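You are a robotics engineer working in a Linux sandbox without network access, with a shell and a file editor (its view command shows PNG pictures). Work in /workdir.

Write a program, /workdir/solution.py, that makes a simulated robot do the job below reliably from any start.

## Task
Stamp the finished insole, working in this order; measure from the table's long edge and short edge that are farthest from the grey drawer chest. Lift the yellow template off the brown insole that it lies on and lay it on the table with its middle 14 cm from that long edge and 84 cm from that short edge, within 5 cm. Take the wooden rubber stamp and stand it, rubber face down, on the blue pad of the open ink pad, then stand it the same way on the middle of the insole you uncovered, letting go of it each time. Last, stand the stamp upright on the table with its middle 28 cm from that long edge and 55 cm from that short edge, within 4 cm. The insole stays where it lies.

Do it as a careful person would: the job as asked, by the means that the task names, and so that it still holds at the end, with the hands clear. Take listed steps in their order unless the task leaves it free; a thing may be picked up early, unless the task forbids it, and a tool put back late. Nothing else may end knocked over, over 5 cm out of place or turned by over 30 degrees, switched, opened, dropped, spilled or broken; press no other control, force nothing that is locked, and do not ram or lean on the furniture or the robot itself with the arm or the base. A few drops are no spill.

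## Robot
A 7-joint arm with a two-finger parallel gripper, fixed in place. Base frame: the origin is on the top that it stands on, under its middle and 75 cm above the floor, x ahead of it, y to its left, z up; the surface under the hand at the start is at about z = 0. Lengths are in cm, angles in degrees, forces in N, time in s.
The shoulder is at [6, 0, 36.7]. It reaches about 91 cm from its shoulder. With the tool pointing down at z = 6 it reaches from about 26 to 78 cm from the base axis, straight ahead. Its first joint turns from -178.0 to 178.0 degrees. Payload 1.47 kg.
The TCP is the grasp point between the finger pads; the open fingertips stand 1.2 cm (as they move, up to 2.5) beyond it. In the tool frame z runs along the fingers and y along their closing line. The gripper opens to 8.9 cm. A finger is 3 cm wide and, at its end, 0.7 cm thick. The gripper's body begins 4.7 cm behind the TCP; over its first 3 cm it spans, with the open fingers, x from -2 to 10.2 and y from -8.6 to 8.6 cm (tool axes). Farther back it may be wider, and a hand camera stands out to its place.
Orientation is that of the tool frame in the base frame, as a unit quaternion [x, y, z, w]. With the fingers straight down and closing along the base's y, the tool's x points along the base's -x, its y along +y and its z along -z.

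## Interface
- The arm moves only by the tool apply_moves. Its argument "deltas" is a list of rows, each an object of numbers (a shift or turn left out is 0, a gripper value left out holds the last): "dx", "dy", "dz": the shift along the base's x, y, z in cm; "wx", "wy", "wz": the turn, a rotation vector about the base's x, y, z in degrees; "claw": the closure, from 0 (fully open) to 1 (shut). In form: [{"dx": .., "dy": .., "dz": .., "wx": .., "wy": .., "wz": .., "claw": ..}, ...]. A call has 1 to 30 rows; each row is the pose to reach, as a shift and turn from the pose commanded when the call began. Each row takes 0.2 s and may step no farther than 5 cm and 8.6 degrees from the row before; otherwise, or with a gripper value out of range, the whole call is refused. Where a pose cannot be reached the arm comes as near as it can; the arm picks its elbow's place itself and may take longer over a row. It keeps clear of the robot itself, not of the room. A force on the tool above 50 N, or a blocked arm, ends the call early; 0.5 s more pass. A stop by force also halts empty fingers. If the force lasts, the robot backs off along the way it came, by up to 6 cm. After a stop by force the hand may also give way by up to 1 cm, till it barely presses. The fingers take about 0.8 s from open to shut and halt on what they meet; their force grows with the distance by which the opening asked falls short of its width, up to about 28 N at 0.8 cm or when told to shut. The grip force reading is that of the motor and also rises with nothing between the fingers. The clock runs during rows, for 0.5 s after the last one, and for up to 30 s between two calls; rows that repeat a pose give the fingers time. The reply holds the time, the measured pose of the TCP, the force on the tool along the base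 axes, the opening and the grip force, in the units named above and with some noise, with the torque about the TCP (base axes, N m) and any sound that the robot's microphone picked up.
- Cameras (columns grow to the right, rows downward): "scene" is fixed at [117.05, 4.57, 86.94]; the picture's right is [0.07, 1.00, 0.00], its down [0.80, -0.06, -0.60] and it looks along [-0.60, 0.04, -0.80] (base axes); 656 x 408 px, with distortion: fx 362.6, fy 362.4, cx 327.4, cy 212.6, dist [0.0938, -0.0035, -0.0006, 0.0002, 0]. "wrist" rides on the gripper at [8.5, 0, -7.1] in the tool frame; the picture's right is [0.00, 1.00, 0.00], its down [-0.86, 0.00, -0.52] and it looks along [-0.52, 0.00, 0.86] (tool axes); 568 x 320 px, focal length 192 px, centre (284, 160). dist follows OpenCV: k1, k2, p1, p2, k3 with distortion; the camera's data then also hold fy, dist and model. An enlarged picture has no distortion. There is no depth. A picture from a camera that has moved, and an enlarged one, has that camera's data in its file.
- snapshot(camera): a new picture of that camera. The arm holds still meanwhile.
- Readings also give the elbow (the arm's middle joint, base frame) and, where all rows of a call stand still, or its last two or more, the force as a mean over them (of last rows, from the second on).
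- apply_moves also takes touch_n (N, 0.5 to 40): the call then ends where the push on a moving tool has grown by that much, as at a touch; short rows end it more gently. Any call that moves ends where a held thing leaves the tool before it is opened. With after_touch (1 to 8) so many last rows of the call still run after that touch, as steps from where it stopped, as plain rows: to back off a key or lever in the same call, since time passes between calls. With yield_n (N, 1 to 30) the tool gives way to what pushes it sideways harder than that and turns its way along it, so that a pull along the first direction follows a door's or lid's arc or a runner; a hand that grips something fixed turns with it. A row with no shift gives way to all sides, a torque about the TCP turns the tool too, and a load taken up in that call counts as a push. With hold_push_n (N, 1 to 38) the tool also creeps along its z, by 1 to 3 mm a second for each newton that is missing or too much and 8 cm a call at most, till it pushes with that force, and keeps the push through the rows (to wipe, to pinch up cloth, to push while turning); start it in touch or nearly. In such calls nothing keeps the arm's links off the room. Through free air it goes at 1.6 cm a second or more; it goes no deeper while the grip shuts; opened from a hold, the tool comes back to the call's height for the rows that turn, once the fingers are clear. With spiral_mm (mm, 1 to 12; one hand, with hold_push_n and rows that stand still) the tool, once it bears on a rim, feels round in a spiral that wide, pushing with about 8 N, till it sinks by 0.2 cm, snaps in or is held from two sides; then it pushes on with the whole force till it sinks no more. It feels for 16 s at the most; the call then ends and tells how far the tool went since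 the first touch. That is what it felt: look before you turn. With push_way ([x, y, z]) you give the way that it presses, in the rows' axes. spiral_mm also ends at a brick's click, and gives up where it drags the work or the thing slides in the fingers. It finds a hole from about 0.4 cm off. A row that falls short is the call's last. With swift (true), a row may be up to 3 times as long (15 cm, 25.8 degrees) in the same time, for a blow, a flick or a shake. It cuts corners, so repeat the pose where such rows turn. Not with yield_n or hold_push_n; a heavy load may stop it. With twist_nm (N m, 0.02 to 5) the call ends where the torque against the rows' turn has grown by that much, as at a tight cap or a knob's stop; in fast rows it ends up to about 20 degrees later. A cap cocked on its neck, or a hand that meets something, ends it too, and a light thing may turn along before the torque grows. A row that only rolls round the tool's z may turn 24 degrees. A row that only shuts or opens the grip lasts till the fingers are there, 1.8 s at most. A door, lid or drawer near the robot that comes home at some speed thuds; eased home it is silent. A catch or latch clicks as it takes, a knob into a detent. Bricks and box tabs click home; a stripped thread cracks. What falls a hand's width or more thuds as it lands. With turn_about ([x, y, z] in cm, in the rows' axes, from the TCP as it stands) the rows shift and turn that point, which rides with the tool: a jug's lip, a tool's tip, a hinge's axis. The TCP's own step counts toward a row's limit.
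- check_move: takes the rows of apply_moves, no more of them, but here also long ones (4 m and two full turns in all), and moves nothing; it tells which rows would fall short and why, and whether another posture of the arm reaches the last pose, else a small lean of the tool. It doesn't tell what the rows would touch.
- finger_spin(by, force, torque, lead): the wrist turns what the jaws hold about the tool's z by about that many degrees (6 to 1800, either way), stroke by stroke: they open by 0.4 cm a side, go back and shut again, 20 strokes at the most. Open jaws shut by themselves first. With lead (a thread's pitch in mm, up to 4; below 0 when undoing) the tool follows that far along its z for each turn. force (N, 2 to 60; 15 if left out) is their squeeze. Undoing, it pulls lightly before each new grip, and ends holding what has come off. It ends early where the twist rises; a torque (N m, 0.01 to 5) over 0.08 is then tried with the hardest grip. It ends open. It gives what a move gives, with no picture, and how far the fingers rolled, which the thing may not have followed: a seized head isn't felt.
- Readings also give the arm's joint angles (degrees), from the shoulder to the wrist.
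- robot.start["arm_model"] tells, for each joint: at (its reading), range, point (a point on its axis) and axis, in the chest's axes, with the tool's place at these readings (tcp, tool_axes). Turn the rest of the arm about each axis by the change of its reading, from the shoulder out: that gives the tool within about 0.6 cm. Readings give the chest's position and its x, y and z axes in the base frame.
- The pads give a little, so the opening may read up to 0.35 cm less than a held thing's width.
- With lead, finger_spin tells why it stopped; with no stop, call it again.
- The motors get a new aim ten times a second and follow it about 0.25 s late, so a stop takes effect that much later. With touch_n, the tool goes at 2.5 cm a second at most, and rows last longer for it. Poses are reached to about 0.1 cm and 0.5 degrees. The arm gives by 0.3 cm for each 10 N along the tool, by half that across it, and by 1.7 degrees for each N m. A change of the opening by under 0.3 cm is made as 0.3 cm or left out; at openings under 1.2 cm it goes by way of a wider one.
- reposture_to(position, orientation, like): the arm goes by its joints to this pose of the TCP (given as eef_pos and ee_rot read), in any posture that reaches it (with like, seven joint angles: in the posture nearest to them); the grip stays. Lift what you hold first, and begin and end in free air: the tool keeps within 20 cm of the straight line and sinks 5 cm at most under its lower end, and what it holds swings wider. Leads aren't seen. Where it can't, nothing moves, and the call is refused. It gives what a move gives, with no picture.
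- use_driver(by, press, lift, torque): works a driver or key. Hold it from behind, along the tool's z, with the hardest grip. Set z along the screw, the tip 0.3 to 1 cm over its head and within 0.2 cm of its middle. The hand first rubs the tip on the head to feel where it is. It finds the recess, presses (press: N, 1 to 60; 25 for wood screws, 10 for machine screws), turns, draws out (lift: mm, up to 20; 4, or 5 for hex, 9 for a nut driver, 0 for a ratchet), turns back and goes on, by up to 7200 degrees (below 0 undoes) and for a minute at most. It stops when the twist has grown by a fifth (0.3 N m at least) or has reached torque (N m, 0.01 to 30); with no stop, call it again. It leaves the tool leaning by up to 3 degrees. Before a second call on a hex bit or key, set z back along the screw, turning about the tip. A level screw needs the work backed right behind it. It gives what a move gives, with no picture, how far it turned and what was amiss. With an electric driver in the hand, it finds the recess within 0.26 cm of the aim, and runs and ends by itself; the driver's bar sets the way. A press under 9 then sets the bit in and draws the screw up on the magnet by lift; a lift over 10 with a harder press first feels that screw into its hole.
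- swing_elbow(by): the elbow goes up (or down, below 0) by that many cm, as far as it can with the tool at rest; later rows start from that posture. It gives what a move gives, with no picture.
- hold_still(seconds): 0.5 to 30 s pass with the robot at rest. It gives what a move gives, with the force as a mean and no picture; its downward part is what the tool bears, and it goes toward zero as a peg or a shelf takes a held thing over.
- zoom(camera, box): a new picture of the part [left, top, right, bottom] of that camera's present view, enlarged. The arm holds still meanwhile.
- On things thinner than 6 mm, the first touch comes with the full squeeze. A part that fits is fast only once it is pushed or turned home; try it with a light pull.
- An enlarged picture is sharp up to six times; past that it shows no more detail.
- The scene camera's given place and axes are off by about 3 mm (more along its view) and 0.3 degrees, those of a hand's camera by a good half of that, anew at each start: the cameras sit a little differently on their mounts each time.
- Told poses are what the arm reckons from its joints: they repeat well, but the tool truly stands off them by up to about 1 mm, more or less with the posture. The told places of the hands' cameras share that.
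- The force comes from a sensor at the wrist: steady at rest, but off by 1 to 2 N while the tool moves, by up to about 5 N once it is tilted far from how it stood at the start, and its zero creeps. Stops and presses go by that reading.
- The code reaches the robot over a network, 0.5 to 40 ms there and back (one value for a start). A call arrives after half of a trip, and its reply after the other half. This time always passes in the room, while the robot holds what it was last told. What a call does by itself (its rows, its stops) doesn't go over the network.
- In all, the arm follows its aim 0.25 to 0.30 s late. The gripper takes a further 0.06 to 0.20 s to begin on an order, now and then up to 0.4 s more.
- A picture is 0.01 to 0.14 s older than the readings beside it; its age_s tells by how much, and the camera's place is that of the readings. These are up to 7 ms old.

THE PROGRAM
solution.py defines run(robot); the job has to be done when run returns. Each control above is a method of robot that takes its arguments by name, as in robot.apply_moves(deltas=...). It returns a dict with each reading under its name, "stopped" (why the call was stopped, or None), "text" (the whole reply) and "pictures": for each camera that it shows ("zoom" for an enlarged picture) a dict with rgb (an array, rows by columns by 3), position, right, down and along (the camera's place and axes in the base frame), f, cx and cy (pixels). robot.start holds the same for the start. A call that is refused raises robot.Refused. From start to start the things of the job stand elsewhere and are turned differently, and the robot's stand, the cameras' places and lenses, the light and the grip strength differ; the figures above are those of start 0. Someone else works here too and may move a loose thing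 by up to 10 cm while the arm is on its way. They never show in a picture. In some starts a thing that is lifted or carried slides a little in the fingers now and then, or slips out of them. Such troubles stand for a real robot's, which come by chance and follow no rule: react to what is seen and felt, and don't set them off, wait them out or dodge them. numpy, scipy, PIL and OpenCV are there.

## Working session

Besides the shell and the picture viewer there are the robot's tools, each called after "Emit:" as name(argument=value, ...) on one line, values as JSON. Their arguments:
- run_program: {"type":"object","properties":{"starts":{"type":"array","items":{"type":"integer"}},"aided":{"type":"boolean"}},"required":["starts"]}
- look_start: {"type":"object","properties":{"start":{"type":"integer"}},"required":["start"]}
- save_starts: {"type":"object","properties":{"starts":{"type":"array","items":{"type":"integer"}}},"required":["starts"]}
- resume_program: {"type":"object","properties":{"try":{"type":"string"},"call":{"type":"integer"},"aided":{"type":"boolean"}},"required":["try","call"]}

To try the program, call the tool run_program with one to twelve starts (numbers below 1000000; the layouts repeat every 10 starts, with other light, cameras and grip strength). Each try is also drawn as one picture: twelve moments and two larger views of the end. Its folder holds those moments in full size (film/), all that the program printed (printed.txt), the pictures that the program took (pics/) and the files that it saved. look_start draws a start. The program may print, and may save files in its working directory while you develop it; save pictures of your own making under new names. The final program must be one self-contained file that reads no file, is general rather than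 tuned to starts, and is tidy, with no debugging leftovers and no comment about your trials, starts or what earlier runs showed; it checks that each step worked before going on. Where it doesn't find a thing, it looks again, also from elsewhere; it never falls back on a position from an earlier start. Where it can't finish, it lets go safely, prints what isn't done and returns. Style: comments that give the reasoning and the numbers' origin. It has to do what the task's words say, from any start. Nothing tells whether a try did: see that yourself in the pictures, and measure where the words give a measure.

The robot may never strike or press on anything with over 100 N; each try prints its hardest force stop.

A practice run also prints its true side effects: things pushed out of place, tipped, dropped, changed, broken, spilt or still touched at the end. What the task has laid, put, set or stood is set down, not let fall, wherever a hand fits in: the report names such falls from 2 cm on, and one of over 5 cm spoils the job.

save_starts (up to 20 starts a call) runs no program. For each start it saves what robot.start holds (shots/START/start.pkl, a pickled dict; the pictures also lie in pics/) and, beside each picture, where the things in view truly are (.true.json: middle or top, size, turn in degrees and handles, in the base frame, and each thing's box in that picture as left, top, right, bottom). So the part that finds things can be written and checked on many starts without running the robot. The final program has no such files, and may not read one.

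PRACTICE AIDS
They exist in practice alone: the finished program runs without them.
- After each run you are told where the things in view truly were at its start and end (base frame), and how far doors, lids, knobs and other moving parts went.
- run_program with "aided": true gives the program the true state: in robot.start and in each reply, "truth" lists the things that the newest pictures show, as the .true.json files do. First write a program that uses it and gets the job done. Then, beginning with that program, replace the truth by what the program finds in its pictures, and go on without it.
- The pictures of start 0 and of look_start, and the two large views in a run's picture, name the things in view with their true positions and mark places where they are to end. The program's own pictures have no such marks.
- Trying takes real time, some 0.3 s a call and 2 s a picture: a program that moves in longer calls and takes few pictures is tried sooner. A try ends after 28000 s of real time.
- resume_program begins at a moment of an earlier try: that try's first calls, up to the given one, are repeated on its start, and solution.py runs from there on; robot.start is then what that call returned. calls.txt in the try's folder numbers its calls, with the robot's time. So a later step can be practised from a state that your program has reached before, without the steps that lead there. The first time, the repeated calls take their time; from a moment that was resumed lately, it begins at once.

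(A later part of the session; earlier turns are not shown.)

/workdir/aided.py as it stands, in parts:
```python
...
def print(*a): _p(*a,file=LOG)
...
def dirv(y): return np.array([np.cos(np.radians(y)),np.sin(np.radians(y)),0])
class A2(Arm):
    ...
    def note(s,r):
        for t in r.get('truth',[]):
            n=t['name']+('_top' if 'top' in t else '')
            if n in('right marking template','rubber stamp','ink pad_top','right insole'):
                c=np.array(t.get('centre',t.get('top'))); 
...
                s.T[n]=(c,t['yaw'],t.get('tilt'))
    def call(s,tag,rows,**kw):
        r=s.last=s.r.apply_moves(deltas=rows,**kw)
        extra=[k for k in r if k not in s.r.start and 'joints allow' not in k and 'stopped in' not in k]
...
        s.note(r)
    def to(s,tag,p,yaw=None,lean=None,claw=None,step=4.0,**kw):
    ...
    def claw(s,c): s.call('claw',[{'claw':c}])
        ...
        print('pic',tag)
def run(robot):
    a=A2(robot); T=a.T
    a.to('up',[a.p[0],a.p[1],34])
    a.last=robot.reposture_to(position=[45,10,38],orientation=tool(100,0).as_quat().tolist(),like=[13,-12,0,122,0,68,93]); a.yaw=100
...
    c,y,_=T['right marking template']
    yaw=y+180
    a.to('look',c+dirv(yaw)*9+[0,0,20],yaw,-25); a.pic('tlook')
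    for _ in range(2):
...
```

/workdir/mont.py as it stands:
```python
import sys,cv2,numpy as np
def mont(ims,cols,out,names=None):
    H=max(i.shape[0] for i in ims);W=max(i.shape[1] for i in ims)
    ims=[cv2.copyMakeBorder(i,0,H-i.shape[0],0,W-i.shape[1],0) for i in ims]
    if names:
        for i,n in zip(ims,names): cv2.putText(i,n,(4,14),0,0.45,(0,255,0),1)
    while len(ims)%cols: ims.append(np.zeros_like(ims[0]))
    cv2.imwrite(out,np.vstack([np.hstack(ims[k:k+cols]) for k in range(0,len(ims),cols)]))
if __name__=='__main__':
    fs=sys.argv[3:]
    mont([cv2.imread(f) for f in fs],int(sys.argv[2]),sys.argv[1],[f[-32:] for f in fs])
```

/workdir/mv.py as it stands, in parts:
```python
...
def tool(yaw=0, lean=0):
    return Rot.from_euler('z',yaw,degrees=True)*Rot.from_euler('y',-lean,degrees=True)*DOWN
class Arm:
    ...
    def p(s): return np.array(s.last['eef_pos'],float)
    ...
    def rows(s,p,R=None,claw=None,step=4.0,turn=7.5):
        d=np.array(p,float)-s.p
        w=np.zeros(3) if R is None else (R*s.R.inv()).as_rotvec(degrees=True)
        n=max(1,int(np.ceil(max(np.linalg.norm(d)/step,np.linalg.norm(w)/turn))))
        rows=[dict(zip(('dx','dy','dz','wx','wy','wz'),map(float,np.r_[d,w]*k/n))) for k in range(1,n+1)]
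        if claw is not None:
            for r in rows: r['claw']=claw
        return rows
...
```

```bash
cd /workdir; cl(){ sed -e "s/{'mean force.*//; s/the force on the tool changed.*//;s/right marking //; s/the commanded pose.*//; s/ {}//" | cut -c1-150; }; for s in 7 11; do echo == $s; sed -n '/pic ilook/,/pic sdone1/p' runs/008_start$s/log.txt | cl | grep -v -E "^(over|hover|pic s[lh])" | head -34; done; grep -H "ink pad_top" runs/00[678]*/{log,printed}.txt 2>/dev/null | grep '\*' | cut -c1-120
```

```text
== 7
pic ilook
down 41.8 [76.56, 14.31, 6.77] [-0.6, -0.3, -0.1] 8.88 0.2 
claw 43.6 [76.55, 14.32, 6.76] [-0.3, -0.6, 0.0] 2.59 28.2  
lift 45.4 [76.57, 14.37, 9.81] [-1.1, -0.2, 1.7] 2.21 27.9 
      * rubber stamp [76.5 14.6  4. ] 77.0 4 rel [-0.1  0.2 -5.8]
carry 49.2 [49.03, -0.35, 10.68] [-0.5, -0.6, -0.3] 2.16 28.0 
      * rubber stamp [49.5 -0.6  4.8] -9.0 9 rel [ 0.5 -0.2 -5.9]
      * ink pad_top [41.4 -3.8  1.4] -171.0 None rel [-7.6 -3.4 -9.3]
carry 50.4 [41.45, -3.66, 10.92] [1.8, -0.7, -0.3] 2.16 28.0 
      * rubber stamp [42.  -3.8  5.1] -1.0 10 rel [ 0.5 -0.1 -5.8]
      * ink pad_top [33.9 -6.3  1.4] 179.0 None rel [-7.6 -2.6 -9.5]
pic scarry0
down 51.2 [41.94, -3.73, 9.95] [4.1, -2.1, 17.8] 2.16 27.8 
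      * rubber stamp [42.3 -3.9  4.1] -1.0 6 rel [ 0.4 -0.2 -5.8]
down 52.2 [42.06, -3.8, 9.88] [0.2, 0.0, 1.1] 2.21 27.5 stopped in row 2: 
      * rubber stamp [42.3 -3.9  4.1] -1.0 4 rel [ 0.2 -0.1 -5.8]
claw 53.4 [42.04, -3.82, 9.91] [-0.7, -0.4, 0.1] 7.08 0.1  
      * rubber stamp [42.6 -4.   3.9] -1.0 0 rel [ 0.6 -0.2 -6. ]
up 54.5 [41.13, -1.31, 19.52] [-0.7, -0.6, 0.5] 8.88 0.0 
pic sdone0
down 60.0 [42.62, -3.95, 6.69] [-0.2, 0.1, 0.3] 8.88 0.0 
claw 61.6 [42.6, -3.98, 6.64] [0.0, -0.1, 0.3] 2.64 28.2  
      * rubber stamp [42.6 -3.9  3.9] -1.0 1 rel [ 0.   0.1 -2.7]
lift 62.8 [42.61, -3.93, 9.65] [-0.2, -0.1, -0.5] 2.64 28.3 
      * rubber stamp [42.6 -3.9  6.9] -1.0 0 rel [-0.   0.  -2.8]
carry 65.8 [48.13, 18.86, 9.98] [0.0, 0.1, -0.5] 2.64 28.4 
      * rubber stamp [48.1 18.9  7.2] -91.0 1 rel [-0.   0.  -2.8]
carry 66.7 [48.13, 18.93, 10.01] [-0.3, 0.0, -0.4] 2.64 28.2 
      * rubber stamp [48.1 19.   7.2] -91.0 0 rel [-0.   0.1 -2.8]
pic scarry1
down 67.5 [48.11, 18.95, 8.33] [0.0, -0.2, -0.4] 2.64 27.4 
      * template [41.7 22.7  1.2] -60.0 6 rel [-6.4  3.8 -7.1]
      * rubber stamp [48.1 19.   5.6] -91.0 1 rel [-0.   0.1 -2.7]
down 68.5 [48.06, 18.95, 8.17] [-0.1, -0.1, -0.3] 2.64 27.8 stopped in row 3: 
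== 11
pic ilook
down 41.3 [69.71, 9.03, 6.7] [-0.1, 0.0, 0.5] 8.87 0.1 
claw 42.8 [69.67, 9.01, 6.65] [0.2, 0.0, 0.7] 2.57 20.6  
lift 43.8 [69.66, 9.04, 9.72] [-0.2, 0.2, 0.0] 2.24 1.9 
      * rubber stamp [69.7  9.4  4. ] -11.0 6 rel [ 0.   0.4 -5.7]
carry 46.1 [49.03, -0.35, 10.74] [0.6, 0.1, -0.2] 2.12 21.1 
      * rubber stamp [50.2  0.5  5.1] 7.0 24 rel [ 1.2  0.8 -5.6]
      * ink pad_top [43.2 -2.4  1.4] -163.0 None rel [-5.8 -2.  -9.3]
carry 47.4 [43.14, -2.48, 10.79] [0.0, -0.1, -0.1] 2.07 20.9 
      * rubber stamp [45.4  0.   6.3] 9.0 61 rel [ 2.3  2.5 -4.5]
pic scarry0
down 48.2 [43.32, -2.34, 9.12] [-0.1, -0.1, 0.2] 0.0 15.2 stopped in row 1: the held thing left the tool; 
      * rubber stamp [43.1 -1.2  3.7] -120.0 110 rel [-0.2  1.1 -5.4]
      * ink pad_top [43.8 -1.6  1.4] -165.0 None rel [ 0.5  0.7 -7.7]
down 50.1 [43.26, -2.37, 7.08] [-0.1, -0.2, 0.5] 0.0 14.8 
claw 51.7 [43.21, -2.38, 7.07] [0.0, 0.3, 0.3] 7.12 0.0  
      * rubber stamp [42.   0.2  3.8] -131.0 111 rel [-1.2  2.6 -3.3]
up 53.0 [43.19, -2.39, 17.07] [0.0, 0.1, 0.0] 8.87 0.0 
pic sdone0
down 58.1 [42.02, 0.27, 6.56] [0.0, -0.1, 0.2] 8.87 0.1 
claw 59.8 [42.0, 0.25, 6.52] [-0.3, 0.0, 0.3] 2.87 20.9  
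      * rubber stamp [42.1 -0.2  3.8] -169.0 110 rel [ 0.1 -0.4 -2.7]
lift 60.8 [42.0, 0.27, 9.54] [0.0, 0.2, -0.3] 2.87 20.6 
      * rubber stamp [42.1 -0.1  6.8] -169.0 110 rel [ 0.1 -0.4 -2.7]
carry 62.7 [48.1, 18.97, 10.04] [0.1, 0.2, -0.4] 2.87 20.8 
      * rubber stamp [48.4 18.7  7.3] -129.0 110 rel [ 0.3 -0.3 -2.7]
carry 63.5 [48.09, 18.97, 9.93] [-0.3, -0.1, -0.2] 2.87 21.0 
pic scarry1
down 64.2 [48.16, 19.04, 8.39] [-0.2, 0.0, 0.2] 2.87 20.6 
      * rubber stamp [48.5 18.8  5.6] -127.0 110 rel [ 0.3 -0.2 -2.8]
down 66.2 [48.06, 19.02, 6.28] [-0.3, -0.1, 0.2] 2.87 20.3 
      * rubber stamp [48.4 18.7  3.5] -129.0 110 rel [ 0.3 -0.3 -2.8]
claw 67.5 [48.07, 19.0, 6.27] [-0.2, 0.2, 0.6] 7.12 0.1  
      * rubber stamp [48.3 18.6  3.1] -122.0 112 rel [ 0.2 -0.4 -3.2]
runs/008_start11/log.txt:      * ink pad_top [43.2 -2.4  1.4] -163.0 None rel [-5.8 -2.  -9.3]
runs/008_start11/log.txt:      * ink pad_top [43.8 -1.6  1.4] -165.0 None rel [ 0.5  0.7 -7.7]
runs/008_start7/log.txt:      * ink pad_top [41.4 -3.8  1.4] -171.0 None rel [-7.6 -3.4 -9.3]
runs/008_start7/log.txt:      * ink pad_top [33.9 -6.3  1.4] 179.0 None rel [-7.6 -2.6 -9.5]
```

```bash
cd /workdir; python3 - <<'EOF'
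s=open('aided.py').read()
s=s[:s.index('def run(robot)')]
s+='''
def goR(a,tag,p,R,claw=None,step=4.0,**kw):
    a.call(tag,a.rows(p,R,claw,step),**kw)
def run(robot):
    a=A2(robot); T=a.T
    a.to('up',[a.p[0],a.p[1],34])
    a.last=robot.reposture_to(position=[45,10,38],orientation=tool(100,0).as_quat().tolist(),like=[13,-12,0,122,0,68,93]); a.yaw=100
    a.to('look',[41,28,12],108,0)
    c0,y0,_=T['right marking template']
    for u,roll,op,dyaw in PAR:
        c,y,tl=T['right marking template']; yaw=y+180
        print('=====',u,roll,op,dyaw,c,y,tl)
        F=Rot.from_rotvec(dirv(yaw)*-8,degrees=True)
        R=Rot.from_rotvec(dirv(yaw)*-roll,degrees=True)*tool(yaw+dyaw)
        z=R.apply([0,0,1])
        w=c+F.apply(dirv(yaw)*u+dirv(yaw+90)*0.25); w[2]=0.5+(8-roll)*-0.06*(1 if u>4 else 0.6)
        ext=1.98 if u>4 else 2.45
        g=w-z*(ext+0.2)
        goR(a,'hover',g-z*5,R,claw=1-op/8.88); goR(a,'down',g-z*1.6,R); goR(a,'down',g,R,step=0.4,touch_n=3)
        a.claw(1); g=a.p; Rg=a.R
        goR(a,'lift',g+[0,0,3.3],Rg,step=1.5)
        goR(a,'carry',g+[-12,-2,3.3],Rot.from_euler('z',15,degrees=True)*Rg,step=3)
        a.call('wait',[{}]*10)
        goR(a,'carry',g+[0,0,3.3],Rg,step=3)
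        if a.last['grip_width']<1: goR(a,'up',a.p+[0,0,8],Rg,claw=0); break
        c1,y1,_=T['right marking template']; g=a.p+(c0-c1)
        goR(a,'down',g+[0,0,0.8],Rot.from_euler('z',y0-y1,degrees=True)*Rg)
        c1,y1,_=T['right marking template']; g=a.p+(c0-c1)
        goR(a,'down',g-[0,0,0.5],a.R,step=0.3,touch_n=2)
        a.claw(1-op/8.88); goR(a,'up',a.p-z*6,a.R)
PAR=[(5.85,8,8.4,0),(5.85,8,8.4,-3),(5.5,8,8.4,0),(6.2,8,8.4,0),(5.85,5,8.4,0),(5.85,11,8.4,0),(2.4,8,4.8,0),(2.4,11,4.8,0),(2.4,5,4.8,0)]
'''
open('exp1.py','w').write(s)
EOF
cat mv.py exp1.py > solution.py
```

```text
(no output)
```

Emit:
run_program(starts=[13,4], aided=true)

```text
start 13: the program ran to its end; ended at 70 s after 48 calls; force stops 0; side effects: none; picture: runs/009_start13/film.png
truly, at the start (base frame, cm): right marking template middle [42.6, 23.8, 1.0], turned -72.0 degrees; table front strip top [20.0, 21.5, 0.0], turned 180.0 degrees; rubber stamp middle [79.7, 19.1, 3.9], turned 31.0 degrees; ink pad top [49.0, -0.4, 1.4], turned 180.0 degrees; right insole middle [48.1, 19.0, 0.6], turned -90.0 degrees; table marking spot top [73.0, 10.0, 0.0], turned 180.0 degrees
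truly, at the end (base frame, cm): right marking template middle [35.1, 23.6, 0.5], turned -62.0 degrees; table front strip top [20.0, 21.5, 0.0], turned 180.0 degrees; rubber stamp middle [79.7, 19.1, 3.9], turned 31.0 degrees; ink pad top [49.0, -0.4, 1.4], turned 180.0 degrees; right insole middle [48.1, 19.0, 0.6], turned -90.0 degrees; table marking spot top [73.0, 10.0, 0.0], turned 180.0 degrees; pen middle [65.8, 27.6, 0.5], turned -153.0 degrees; marked left insole middle [30.4, -3.2, 5.5], turned 91.0 degrees; marked left insole middle [29.7, -3.9, 6.8], turned 87.0 degrees; marked left insole middle [32.4, -3.4, 1.8], turned 92.0 degrees; ink pad middle [49.0, -4.0, 0.8], turned 180.0 degrees; marked left insole middle [30.9, -4.1, 4.3], turned 91.0 degrees; marked left insole middle [29.4, -4.5, 7.4], turned 86.0 degrees; marked left insole middle [29.9, -4.5, 6.2], turned 87.0 degrees; marked left insole middle [30.7, -4.6, 4.9], turned 90.0 degrees; marked left insole middle [31.3, -5.0, 3.7], turned 93.0 degrees

start 4: the program ran to its end; ended at 20 s after 12 calls; force stops 0; side effects: right marking template was let fall 2 cm into its place; picture: runs/009_start4/film.png
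truly, at the start (base frame, cm): right marking template middle [42.6, 23.8, 1.0], turned -72.0 degrees; table front strip top [20.0, 21.5, 0.0], turned 180.0 degrees; rubber stamp middle [77.1, 7.7, 3.9], turned 1.0 degrees; ink pad top [45.8, -3.1, 1.4], turned -96.0 degrees; right insole middle [48.1, 19.0, 0.6], turned -90.0 degrees; table marking spot top [73.0, 10.0, 0.0], turned 180.0 degrees; pen middle [65.8, 27.6, 0.5], turned -153.0 degrees; marked left insole middle [30.4, -3.2, 5.5], turned 91.0 degrees; marked left insole middle [29.7, -3.9, 6.8], turned 87.0 degrees; marked left insole middle [29.4, -4.5, 7.4], turned 86.0 degrees; marked left insole middle [29.9, -4.5, 6.2], turned 87.0 degrees
truly, at the end (base frame, cm): right marking template middle [42.2, 23.9, 1.0], turned -73.0 degrees; table front strip top [20.0, 21.5, 0.0], turned 180.0 degrees; rubber stamp middle [77.1, 7.7, 3.9], turned 1.0 degrees; ink pad top [45.8, -3.1, 1.4], turned -96.0 degrees; right insole middle [48.1, 19.0, 0.6], turned -90.0 degrees; table marking spot top [73.0, 10.0, 0.0], turned 180.0 degrees; pen middle [65.8, 27.6, 0.5], turned -153.0 degrees; marked left insole middle [30.4, -3.2, 5.5], turned 91.0 degrees; marked left insole middle [29.7, -3.9, 6.8], turned 87.0 degrees; marked left insole middle [32.4, -3.4, 1.8], turned 92.0 degrees; marked left insole middle [30.9, -4.1, 4.3], turned 91.0 degrees; marked left insole middle [29.4, -4.5, 7.4], turned 86.0 degrees; marked left insole middle [29.9, -4.5, 6.2], turned 87.0 degrees; marked left insole middle [30.7, -4.6, 4.9], turned 90.0 degrees; ink pad middle [49.4, -3.4, 0.8], turned -96.0 degrees; marked left insole middle [31.3, -5.0, 3.7], turned 93.0 degrees
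```

```bash
cd /workdir; cat > cl.sh <<'EOF'
sed -e "s/{'mean force.*//; s/the force on the tool changed.*//;s/right marking //; s/the commanded pose.*//; s/ {}//; s/ rel .*//" "$@" | grep -v '^pic' | cut -c1-130
EOF
for s in 13 4; do echo == $s; sh cl.sh runs/009_start$s/log.txt | awk '/^ +\*/{printf "  |%s",$0; next}{printf "\n%s",$0}' | sed 's/   */ /g' | grep -v -E "^(hover|up|look)"; done
```

```text
== 13

===== 5.85 8 8.4 0 [42.6 23.8 1. ] -72.0 8
down 10.4 [40.06, 29.11, 4.2] [-0.4, -0.3, 0.1] 8.41 0.0 
down 11.9 [40.26, 29.21, 2.69] [0.1, -0.3, 0.1] 8.41 0.1 
claw 13.6 [40.27, 29.16, 2.8] [0.0, -0.3, 2.9] 6.84 26.5 
lift 15.5 [40.28, 29.24, 5.93] [0.2, -0.2, -0.5] 6.84 27.0 | * template [42.7 23.8 4.2] -71.0 8
carry 17.0 [28.2, 27.22, 6.1] [0.0, 0.0, -0.9] 6.84 27.0 | * template [32. 22.6 4.3] -56.0 8
wait 19.6 [28.23, 27.23, 6.08] [0.1, -0.1, -0.7] 6.84 27.2 
carry 21.1 [40.26, 29.16, 6.15] [0.0, -0.3, -0.8] 6.84 27.2 | * template [42.7 23.7 4.3] -71.0 8
down 21.9 [40.23, 29.24, 3.67] [0.1, -0.1, -0.2] 6.84 27.5 | * template [42.6 23.8 1.9] -71.0 8
down 23.4 [40.24, 29.26, 2.81] [-0.3, 0.1, 0.7] 6.8 26.7 stopped in row 5: | * template [42.6 23.8 1. ] -71.0 8
claw 24.6 [40.19, 29.18, 2.79] [-0.1, 0.0, -0.1] 8.41 0.1 
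===== 5.85 8 8.4 -3 [42.6 23.7 1. ] -71.0 8
down 27.0 [40.04, 29.06, 4.2] [-0.1, -0.3, -0.4] 8.41 0.0 
down 28.4 [40.11, 28.95, 2.7] [0.1, -0.2, 0.1] 8.41 0.1 
claw 30.0 [40.12, 29.02, 2.78] [-0.3, -0.4, 2.2] 6.77 27.7 | * template [42.6 23.6 1.1] -71.0 7
lift 31.2 [40.04, 28.93, 5.9] [-0.3, 0.0, -0.6] 6.77 27.5 | * template [42.5 23.6 4.2] -71.0 7
carry 32.7 [28.17, 27.04, 6.16] [-0.2, -0.5, -0.6] 6.77 27.3 | * template [31.9 22.5 4.4] -56.0 7
wait 35.3 [28.17, 27.06, 6.18] [-0.1, -0.2, -0.3] 6.77 27.5 
carry 36.8 [40.1, 29.04, 5.98] [-0.2, -0.4, -0.6] 6.77 27.5 | * template [42.6 23.7 4.2] -71.0 7
down 37.6 [40.14, 29.15, 3.64] [0.2, -0.1, -0.6] 6.77 27.1 | * template [42.5 23.7 1.9] -72.0 7
down 39.0 [40.21, 29.22, 2.82] [-0.4, 0.1, 0.4] 6.77 27.5 stopped in row 5: | * template [42.6 23.8 1.1] -72.0 7
claw 40.2 [40.21, 29.21, 2.81] [-0.2, -0.3, 0.0] 8.44 0.0 | * template [42.6 23.8 1. ] -72.0 8
===== 5.5 8 8.4 0 [42.6 23.8 1. ] -72.0 8
down 42.6 [40.19, 28.75, 4.31] [-0.4, -0.5, 0.0] 8.44 0.0 
down 44.2 [40.34, 28.83, 2.64] [0.1, -0.1, -0.2] 8.44 0.1 
claw 45.9 [40.36, 28.91, 2.75] [0.0, -0.7, 2.5] 6.84 26.8 | * template [42.7 23.9 1.1] -71.0 8
lift 47.0 [40.25, 28.81, 5.95] [0.3, -0.2, -0.5] 6.84 26.9 | * template [42.6 23.8 4.1] -70.0 8
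carry 48.5 [28.46, 26.93, 6.01] [0.1, -0.4, -0.9] 6.84 26.5 | * template [32.1 22.7 4.1] -55.0 7
wait 51.1 [28.47, 26.95, 6.02] [0.1, -0.3, -0.5] 6.84 26.2 
carry 52.6 [40.37, 28.89, 6.07] [-0.1, -0.3, -0.6] 6.84 25.6 | * template [42.8 23.9 4.1] -70.0 7
down 53.4 [40.22, 28.78, 3.78] [0.0, -0.4, 0.2] 6.71 22.8 | * template [42.6 23.7 1.4] -72.0 7
down 55.0 [40.17, 28.89, 3.0] [0.1, -0.2, 0.3] 6.64 26.8 stopped in row 4: | * template [42.5 23.8 1.1] -72.0 7
claw 56.1 [40.17, 28.89, 3.0] [0.0, 0.1, 0.1] 8.44 0.1 | * template [42.5 23.8 1. ] -73.0 8
===== 6.2 8 8.4 0 [42.5 23.8 1. ] -73.0 8
down 58.7 [39.94, 29.49, 4.18] [0.0, -0.3, -0.3] 8.44 0.0 
down 60.1 [40.22, 29.59, 2.67] [0.1, -0.2, 0.0] 8.44 0.1 
claw 61.8 [40.25, 29.65, 2.84] [0.3, 0.5, 2.7] 6.8 27.5 | * template [42.7 23.9 1.1] -72.0 8
lift 62.9 [40.11, 29.57, 5.97] [-0.2, -0.3, -0.5] 6.8 27.3 | * template [42.6 23.8 4.2] -72.0 8
carry 64.8 [28.34, 27.68, 6.18] [0.0, -0.1, -0.1] 0.0 8.1 stopped in row 5: the held thing left the tool; | * template [35.1 23.6 0.5] -62.0 1
wait 67.3 [28.34, 27.68, 6.18] [0.1, -0.2, 0.0] 0.0 22.3 
carry 68.9 [40.2, 29.74, 6.13] [0.1, -0.1, 0.2] 0.0 22.3 
== 4

===== 5.85 8 8.4 0 [42.6 23.8 1. ] -72.0 8
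down 10.0 [40.07, 29.15, 4.23] [0.0, 0.3, -0.1] 8.4 0.0 
down 11.3 [40.22, 29.19, 2.69] [0.1, -0.1, -0.1] 8.4 0.0 
claw 12.9 [40.24, 29.23, 2.74] [-0.2, -0.3, 2.5] 6.89 27.9 
lift 14.1 [40.21, 29.13, 5.94] [-0.3, 0.1, -0.4] 6.79 25.2 | * template [42.7 23.7 3.9] -70.0 8
carry 15.3 [35.48, 28.33, 6.02] [0.2, 0.0, -0.2] 1.75 0.1 stopped in row 3: the held thing left the tool; | * template [42.2 23.9 1. ] -73.0 8
wait 17.8 [35.47, 28.34, 6.02] [0.0, 0.0, -0.5] 0.0 22.8 
carry 18.7 [40.29, 29.22, 6.02] [0.1, 0.1, -0.2] 0.0 22.7 
```

```bash
cd /workdir; ls; cat mv.py; echo ------; cat aided.py; echo ------; cat cam.py; echo -----; cat t_col.py; echo ----; cat pk.py; cat cl.sh
```

```text
aided.py
cam.py
cl.sh
exp1.py
kin.py
mont.py
mv.py
pics
pk.py
runs
shots
solution.py
start0
t_col.py
t_prof.py
t_tpl.py
view
import numpy as np, pickle
from scipy.spatial.transform import Rotation as Rot
DOWN = Rot.from_quat([0,1,0,0])
def tool(yaw=0, lean=0):
    return Rot.from_euler('z',yaw,degrees=True)*Rot.from_euler('y',-lean,degrees=True)*DOWN
class Arm:
    def __init__(s,robot):
        s.r=robot; s.last=robot.start; s.log=[]
    @property
    def p(s): return np.array(s.last['eef_pos'],float)
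    @property
    def R(s): return Rot.from_quat(s.last['ee_rot'])
    def rows(s,p,R=None,claw=None,step=4.0,turn=7.5):
        d=np.array(p,float)-s.p
        w=np.zeros(3) if R is None else (R*s.R.inv()).as_rotvec(degrees=True)
        n=max(1,int(np.ceil(max(np.linalg.norm(d)/step,np.linalg.norm(w)/turn))))
        rows=[dict(zip(('dx','dy','dz','wx','wy','wz'),map(float,np.r_[d,w]*k/n))) for k in range(1,n+1)]
        if claw is not None:
            for r in rows: r['claw']=claw
        return rows
    def go(s,p,R=None,claw=None,step=4.0,**kw):
        rows=s.rows(p,R,claw,step)
        s.last=s.r.apply_moves(deltas=rows[:30],**kw)
        print('go',np.round(p,1),'->',s.last['eef_pos'],s.last['wrist_force'],s.last['grip_width'],s.last['grip_force'],s.last['stopped'],list(s.last.get('pictures',{})))
        if len(rows)>30: s.go(p,R,claw,step,**kw)
        return s.last
    def snap(s,cam='wrist'):
        r=s.r.snapshot(camera=cam); return r['pictures'][cam]
    def zoom(s,box,cam='wrist'):
        r=s.r.zoom(camera=cam,box=box); return r['pictures']['zoom']
------
import json
LOG=open('log.txt','w',buffering=1)
_p=print
def print(*a): _p(*a,file=LOG)
def wrap(a,p=360): return (a+p/2)%p-p/2
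def dirv(y): return np.array([np.cos(np.radians(y)),np.sin(np.radians(y)),0])
class A2(Arm):
    def __init__(s,robot):
        super().__init__(robot); s.T={}; s.n=0; s.note(robot.start); s.yaw=0; s.lean=0
    def note(s,r):
        for t in r.get('truth',[]):
            n=t['name']+('_top' if 'top' in t else '')
            if n in('right marking template','rubber stamp','ink pad_top','right insole'):
                c=np.array(t.get('centre',t.get('top'))); 
                if n in s.T and (np.linalg.norm(c-s.T[n][0])>0.15 or abs(wrap(t['yaw']-s.T[n][1]))>2 or t.get('tilt')!=s.T[n][2]): print('      *',n,c,t['yaw'],t.get('tilt'),'rel',np.round(c-s.p,1))
                s.T[n]=(c,t['yaw'],t.get('tilt'))
    def call(s,tag,rows,**kw):
        r=s.last=s.r.apply_moves(deltas=rows,**kw)
        extra=[k for k in r if k not in s.r.start and 'joints allow' not in k and 'stopped in' not in k]
        print(tag,r['t'],r['eef_pos'],r['wrist_force'],r['grip_width'],r['grip_force'],(r['stopped'] or '')[:70],{k:r[k] for k in extra})
        s.note(r)
    def to(s,tag,p,yaw=None,lean=None,claw=None,step=4.0,**kw):
        yaw=s.yaw if yaw is None else yaw; lean=s.lean if lean is None else lean
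        p0,R0=s.p,s.R; p=np.array(p,float)
        n=max(1,int(np.ceil(max(np.linalg.norm(p-p0)/step,np.hypot(yaw-s.yaw,lean-s.lean)/7.5))))
        poses=[(p0+(p-p0)*k/n,tool(s.yaw+(yaw-s.yaw)*k/n,s.lean+(lean-s.lean)*k/n)) for k in range(1,n+1)]
        for i in range(0,n,20):
            rows=[dict(zip(('dx','dy','dz','wx','wy','wz'),map(float,np.r_[q-s.p,(R*s.R.inv()).as_rotvec(degrees=True)]))) for q,R in poses[i:i+20]]
            if claw is not None:
                for r in rows: r['claw']=claw
            s.call(tag,rows,**kw)
        s.yaw,s.lean=yaw,lean
    def claw(s,c): s.call('claw',[{'claw':c}])
    def pic(s,tag):
        r=s.r.snapshot(camera='wrist'); s.note(r)
        pickle.dump(dict(pic=r['pictures']['wrist'],T=dict(s.T),p=s.last['eef_pos'],q=s.last['ee_rot'],w=s.last['grip_width']),open(f'd{s.n:02d}_{tag}.pkl','wb')); s.n+=1
        print('pic',tag)
def run(robot):
    a=A2(robot); T=a.T
    a.to('up',[a.p[0],a.p[1],34])
    a.last=robot.reposture_to(position=[45,10,38],orientation=tool(100,0).as_quat().tolist(),like=[13,-12,0,122,0,68,93]); a.yaw=100
    a.to('survey',[60,8,45],100,-15); a.pic('survey'); a.to('s2',[72,14,32],130,-25); a.pic('survey2'); a.to('s3',[48,0,34],100,-15); a.pic('survey3')
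    c,y,_=T['right marking template']
    yaw=y+180
    a.to('look',c+dirv(yaw)*9+[0,0,20],yaw,-25); a.pic('tlook')
    for _ in range(2):
        c,y,_=T['right marking template']; yaw=a.yaw+wrap(y+180-a.yaw)
        w=c+dirv(yaw)*6.45+dirv(yaw+90)*0.1; w[2]=0; yaw-=2
        a.to('hover',w+[0,0,10],yaw,0,claw=0.09)
    a.pic('thover')
    a.to('down',w+[0,0,4.0]); a.to('down',w+[0,0,1.2],step=0.4,touch_n=3); a.to('back',a.p+[0,0,0.5])
    a.claw(1); a.pic('tgrip')
    a.to('lift',w+[0,0,5.5],step=1.5); a.pic('theld')
    yaw=122; g=np.array([31,22,0])+dirv(yaw)*6.45
    a.to('carry',g+[0,0,5.5],yaw,step=3)
    a.to('down',g+[0,0,3.8]); a.to('down',g+[0,0,1.5],step=0.4,touch_n=3)
    a.claw(0.0); a.to('up',g+[0,0,14]); a.to('top',[31,22,0]+dirv(yaw)*11+[0,0,16],yaw,-31); a.pic('ttop')
    a.to('look',[46,24,24],110,-20,claw=0); a.pic('ilook')
    for k,goal in enumerate(('ink pad_top','right insole',None)):
        for _ in range(2):
            c,y,_=T['rubber stamp']; az=np.degrees(np.arctan2(c[1],c[0]))
            lean=-15 if np.hypot(*c[:2])>72 else 0
            yaw=az+180; knob=c+[0,0,2.5]
            z=tool(yaw,lean).apply([0,0,1])
            a.to('over',knob-z*12,yaw,lean,claw=0)
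        a.pic('slook%d'%k)
        a.to('hover',knob-z*6); a.pic('shover%d'%k)
        c,y,_=T['rubber stamp']; knob=c+[0,0,2.5]
        a.to('down',knob-z*0.3,step=2); a.claw(1); 
        a.to('lift',a.p+[0,0,3],step=1.5); a.pic('sheld%d'%k)
        for _ in range(2):
            g,gy,_=T[goal] if goal else (np.array([60,7,0]),y,0)
            g=np.array([g[0],g[1],1.4 if k==0 else 0.6 if k==1 else 0])
            yaw2=yaw+wrap(gy-y,180); z=tool(yaw2,lean).apply([0,0,1])
            q=g+[0,0,6.4]-z*0.3
            a.to('carry',q+[0,0,2.7],yaw2,step=3)
        a.pic('scarry%d'%k)
        a.to('down',q+[0,0,1]); a.to('down',q-[0,0,1],step=0.3,touch_n=3)
        a.claw(0.2); a.to('up',a.p-z*10,claw=0.0); a.pic('sdone%d'%k)
    a.to('end',a.p+[0,0,10])
------
import json,cv2,numpy as np
def load(f):
    f=f.replace('.png','')
    p=json.load(open(f+'.json'))
    for k in ('position','right','down','along'): p[k]=np.array(p[k])
    p['rgb']=cv2.imread(f+'.png')[...,::-1].copy()
    return p
def proj(p,P):
    d=np.asarray(P,float)-p['position']
    z=d@p['along']; x=d@p['right']/z; y=d@p['down']/z
    if p.get('dist') is not None:
        k1,k2,p1,p2,k3=p['dist']; r2=x*x+y*y; g=1+k1*r2+k2*r2**2+k3*r2**3
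        x,y=x*g+2*p1*x*y+p2*(r2+2*x*x),y*g+p1*(r2+2*y*y)+2*p2*x*y
    return np.stack([p['f']*x+p['cx'],p.get('fy',p['f'])*y+p['cy']],-1)
def ray(p,u,v):
    return p['along']+p['right']*(u-p['cx'])/p['f']+p['down']*(v-p['cy'])/p['f']
def tri(obs):
    A=np.zeros((3,3));b=np.zeros(3)
    for p,u,v in obs:
        d=ray(p,u,v);d/=np.linalg.norm(d);M=np.eye(3)-np.outer(d,d);A+=M;b+=M@p['position']
    return np.linalg.solve(A,b)
def ortho(p,x0,x1,y0,y1,z,res):
    X,Y=np.meshgrid(np.arange(x0,x1,res),np.arange(y0,y1,res),indexing='ij')
    uv=proj(p,np.stack([X,Y,np.full_like(X,z)],-1)).astype(np.float32)-0.5
    im=cv2.remap(p['rgb'],uv[...,0],uv[...,1],cv2.INTER_LINEAR)
    return im
def grid(im,x0,y0,res,step=2):
    im=im.copy()
    for x in np.arange(np.ceil(x0/step)*step,x0+im.shape[0]*res,step):
        r=int(round((x-x0)/res)); im[r:r+1,::3]=(0,255,255); cv2.putText(im,'%g'%x,(0,r),0,0.4,(0,255,0))
    for y in np.arange(np.ceil(y0/step)*step,y0+im.shape[1]*res,step):
        c=int(round((y-y0)/res)); im[::3,c:c+1]=(0,255,255); cv2.putText(im,'%g'%y,(c,10),0,0.4,(0,255,0))
    return im
-----
from cam import *
import pickle,glob,collections
def smask(p,c,yaw,shape):
    x,y=c[:2]; z0=c[2]-3.85
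    co,s=np.cos(np.radians(yaw)),np.sin(np.radians(yaw))
    B=np.array([[a*3.0,b*1.3,2.0] for a in(-1,1) for b in(-1,1)])
    t=np.linspace(0,2*np.pi,16,endpoint=False)
    prof=[(2.0,0.9),(3.2,0.6),(4.6,0.7),(5.9,1.3),(6.9,1.4),(7.7,0.9)]
    rings=[np.c_[r*np.cos(t),r*np.sin(t),np.full(16,z)] for z,r in prof]
    ps=[B]+[np.vstack(rings[i:i+2]) for i in range(len(rings)-1)]
    M=np.array([[co,-s,0],[s,co,0],[0,0,1]]); m=np.zeros(shape,np.uint8)
    for a in ps: cv2.fillConvexPoly(m,cv2.convexHull((proj(p,a@M.T+[x,y,z0])*16-8).astype(np.int32)),1,shift=4)
    return cv2.erode(m,np.ones((5,5)))>0
def patch(p,c,r,shape):
    t=np.linspace(0,6.28,12); m=np.zeros(shape,np.uint8)
    cv2.fillConvexPoly(m,proj(p,np.array(c)+np.c_[r*np.cos(t),r*np.sin(t),0*t]).astype(np.int32),1); return m>0
def feat(p):
    a=cv2.GaussianBlur(p['rgb'].astype(np.float32),(0,0),0.8)
    mx,mn=a.max(2),a.min(2)
    g=((mx-mn)<0.22*mx)&(mn>60)&(mx<235)
    w=np.median(a[g]/a[g].mean(1,keepdims=True),0)
    hsv=cv2.cvtColor(a/w/255,cv2.COLOR_RGB2HSV)
    return hsv,w,np.median(a[g])
def st(h,m): 
    if m.sum()<3: return '-'
    return 'H%3.0f %3.0f %3.0f S%.2f %.2f %.2f V%.2f %.2f'%(*np.percentile((h[m][:,0]+60)%360-60,[3,50,97]),*np.percentile(h[m][:,1],[3,50,97]),*np.percentile(h[m][:,2],[3,97]))
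if __name__=='__main__':
  for run in sorted(glob.glob('runs/00[67]_start[12346]')):
    print(run)
    for f in sorted(glob.glob(run+'/d*.pkl')):
        tag=f.split('_')[-1][:-4]
        if tag not in('survey','shover0','slook2','ilook'): continue
        d=pickle.load(open(f,'rb')); p=d['pic']; T=d['T']; h,w,l=feat(p); sh=h.shape[:2]
        c,y,_=T['rubber stamp']
        if tag!='ilook': print(' ',tag,w.round(2),int(l),'stamp',st(h,smask(p,c,y,sh)))
        if tag in('ilook','slook2'): print('      insole',st(h,patch(p,T['right insole'][0]+[0,-7,0],2.5,sh)|patch(p,T['right insole'][0]+[0,9,0],1.5,sh)))
        if tag=='survey': print('      tpl',st(h,patch(p,[44.3,18,1.2],2.5,sh)),'| pad',st(h,patch(p,T['ink pad_top'][0],2,sh)),'| floor',st(h,patch(p,[55,48,0],5,sh)))
----
import sys,pickle,cv2
from mont import mont
fs=sys.argv[3:]
s=1
mont([pickle.load(open(f,'rb'))['pic']['rgb'][...,::-1].copy() for f in fs],int(sys.argv[2]),sys.argv[1],[f[-32:] for f in fs])
sed -e "s/{'mean force.*//; s/the force on the tool changed.*//;s/right marking //; s/the commanded pose.*//; s/ {}//; s/ rel .*//" "$@" | grep -v '^pic' | cut -c1-130
```

```bash
cd /workdir; cat exp1.py; ls runs; ls runs/008_start5; nproc; python3 -c "import cv2, scipy, numpy; print(cv2.__version__, scipy.__version__, numpy.__version__)"; cat kin.py
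```

```text
import json
LOG=open('log.txt','w',buffering=1)
_p=print
def print(*a): _p(*a,file=LOG)
def wrap(a,p=360): return (a+p/2)%p-p/2
def dirv(y): return np.array([np.cos(np.radians(y)),np.sin(np.radians(y)),0])
class A2(Arm):
    def __init__(s,robot):
        super().__init__(robot); s.T={}; s.n=0; s.note(robot.start); s.yaw=0; s.lean=0
    def note(s,r):
        for t in r.get('truth',[]):
            n=t['name']+('_top' if 'top' in t else '')
            if n in('right marking template','rubber stamp','ink pad_top','right insole'):
                c=np.array(t.get('centre',t.get('top'))); 
                if n in s.T and (np.linalg.norm(c-s.T[n][0])>0.15 or abs(wrap(t['yaw']-s.T[n][1]))>2 or t.get('tilt')!=s.T[n][2]): print('      *',n,c,t['yaw'],t.get('tilt'),'rel',np.round(c-s.p,1))
                s.T[n]=(c,t['yaw'],t.get('tilt'))
    def call(s,tag,rows,**kw):
        r=s.last=s.r.apply_moves(deltas=rows,**kw)
        extra=[k for k in r if k not in s.r.start and 'joints allow' not in k and 'stopped in' not in k]
        print(tag,r['t'],r['eef_pos'],r['wrist_force'],r['grip_width'],r['grip_force'],(r['stopped'] or '')[:70],{k:r[k] for k in extra})
        s.note(r)
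    def to(s,tag,p,yaw=None,lean=None,claw=None,step=4.0,**kw):
        yaw=s.yaw if yaw is None else yaw; lean=s.lean if lean is None else lean
        p0,R0=s.p,s.R; p=np.array(p,float)
        n=max(1,int(np.ceil(max(np.linalg.norm(p-p0)/step,np.hypot(yaw-s.yaw,lean-s.lean)/7.5))))
        poses=[(p0+(p-p0)*k/n,tool(s.yaw+(yaw-s.yaw)*k/n,s.lean+(lean-s.lean)*k/n)) for k in range(1,n+1)]
        for i in range(0,n,20):
            rows=[dict(zip(('dx','dy','dz','wx','wy','wz'),map(float,np.r_[q-s.p,(R*s.R.inv()).as_rotvec(degrees=True)]))) for q,R in poses[i:i+20]]
            if claw is not None:
                for r in rows: r['claw']=claw
            s.call(tag,rows,**kw)
        s.yaw,s.lean=yaw,lean
    def claw(s,c): s.call('claw',[{'claw':c}])
    def pic(s,tag):
        r=s.r.snapshot(camera='wrist'); s.note(r)
        pickle.dump(dict(pic=r['pictures']['wrist'],T=dict(s.T),p=s.last['eef_pos'],q=s.last['ee_rot'],w=s.last['grip_width']),open(f'd{s.n:02d}_{tag}.pkl','wb')); s.n+=1
        print('pic',tag)

def goR(a,tag,p,R,claw=None,step=4.0,**kw):
    a.call(tag,a.rows(p,R,claw,step),**kw)
def run(robot):
    a=A2(robot); T=a.T
    a.to('up',[a.p[0],a.p[1],34])
    a.last=robot.reposture_to(position=[45,10,38],orientation=tool(100,0).as_quat().tolist(),like=[13,-12,0,122,0,68,93]); a.yaw=100
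    a.to('look',[41,28,12],108,0)
    c0,y0,_=T['right marking template']
    for u,roll,op,dyaw in PAR:
        c,y,tl=T['right marking template']; yaw=y+180
        print('=====',u,roll,op,dyaw,c,y,tl)
        F=Rot.from_rotvec(dirv(yaw)*-8,degrees=True)
        R=Rot.from_rotvec(dirv(yaw)*-roll,degrees=True)*tool(yaw+dyaw)
        z=R.apply([0,0,1])
        w=c+F.apply(dirv(yaw)*u+dirv(yaw+90)*0.25); w[2]=0.5+(8-roll)*-0.06*(1 if u>4 else 0.6)
        ext=1.98 if u>4 else 2.45
        g=w-z*(ext+0.2)
        goR(a,'hover',g-z*5,R,claw=1-op/8.88); goR(a,'down',g-z*1.6,R); goR(a,'down',g,R,step=0.4,touch_n=3)
        a.claw(1); g=a.p; Rg=a.R
        goR(a,'lift',g+[0,0,3.3],Rg,step=1.5)
        goR(a,'carry',g+[-12,-2,3.3],Rot.from_euler('z',15,degrees=True)*Rg,step=3)
        a.call('wait',[{}]*10)
        goR(a,'carry',g+[0,0,3.3],Rg,step=3)
        if a.last['grip_width']<1: goR(a,'up',a.p+[0,0,8],Rg,claw=0); break
        c1,y1,_=T['right marking template']; g=a.p+(c0-c1)
        goR(a,'down',g+[0,0,0.8],Rot.from_euler('z',y0-y1,degrees=True)*Rg)
        c1,y1,_=T['right marking template']; g=a.p+(c0-c1)
        goR(a,'down',g-[0,0,0.5],a.R,step=0.3,touch_n=2)
        a.claw(1-op/8.88); goR(a,'up',a.p-z*6,a.R)
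PAR=[(5.85,8,8.4,0),(5.85,8,8.4,-3),(5.5,8,8.4,0),(6.2,8,8.4,0),(5.85,5,8.4,0),(5.85,11,8.4,0),(2.4,8,4.8,0),(2.4,11,4.8,0),(2.4,5,4.8,0)]
002_start5
003_start0
004_start0
005_start3
006_start3
007_start0
007_start1
007_start2
007_start4
007_start5
007_start6
008_start10
008_start11
008_start12
008_start13
008_start14
008_start15
008_start5
008_start7
008_start8
008_start9
009_start13
009_start4
calls.txt
d00_survey.pkl
d01_survey2.pkl
d02_survey3.pkl
d03_tlook.pkl
d04_thover.pkl
d05_tgrip.pkl
d06_theld.pkl
d07_ttop.pkl
d08_ilook.pkl
d09_slook0.pkl
d10_shover0.pkl
d11_sheld0.pkl
d12_scarry0.pkl
d13_sdone0.pkl
d14_slook1.pkl
d15_shover1.pkl
d16_sheld1.pkl
d17_scarry1.pkl
d18_sdone1.pkl
d19_slook2.pkl
d20_shover2.pkl
d21_sheld2.pkl
d22_scarry2.pkl
d23_sdone2.pkl
film
film.png
log.txt
pics
printed.txt
solution.py
2
4.12.0 1.16.1 2.3.5
import pickle,numpy as np
from scipy.spatial.transform import Rotation as Rot
from scipy.optimize import least_squares
from mv import tool
d=pickle.load(open('shots/0/start.pkl','rb')); m=d['arm_model']
def fk(q):
    R=Rot.identity(); t=np.zeros(3); pts=[]
    for a,a0,p,ax in zip(q,m['at'],m['point'],m['axis']):
        r=Rot.from_rotvec(np.array(ax)*(a-a0),degrees=True); p=np.array(p)
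        pts.append(R.apply(p)+t+[0,0,36.7])
        t=R.apply(p-r.apply(p))+t; R=R*r
    return R.apply(m['tcp'])+t+[0,0,36.7], R*Rot.from_matrix(np.array(m['tool_axes']).T), pts
def ik(p,R,q0):
    def f(q):
        a,b,_=fk(q); return np.r_[a-p,(b*R.inv()).as_rotvec(degrees=True),0.05*q[2]]
    r=least_squares(f,q0); return r.x.round(),r.cost
if __name__=='__main__':
    for p,y,l in [((45,10,35),100,0),((45,10,40),90,-15),((45,10,35),180,0),((60,8,45),100,-15),((41,26,3),108,0),((80,19,6),193,-15),((50,0,8),180,0),((30,23,3),122,0)]:
        q,c=ik(np.array(p),tool(y,l),np.array([10,0,0,120,0,60,90.]));print(p,y,l,q,c,np.round(fk(q)[2][3]))
```

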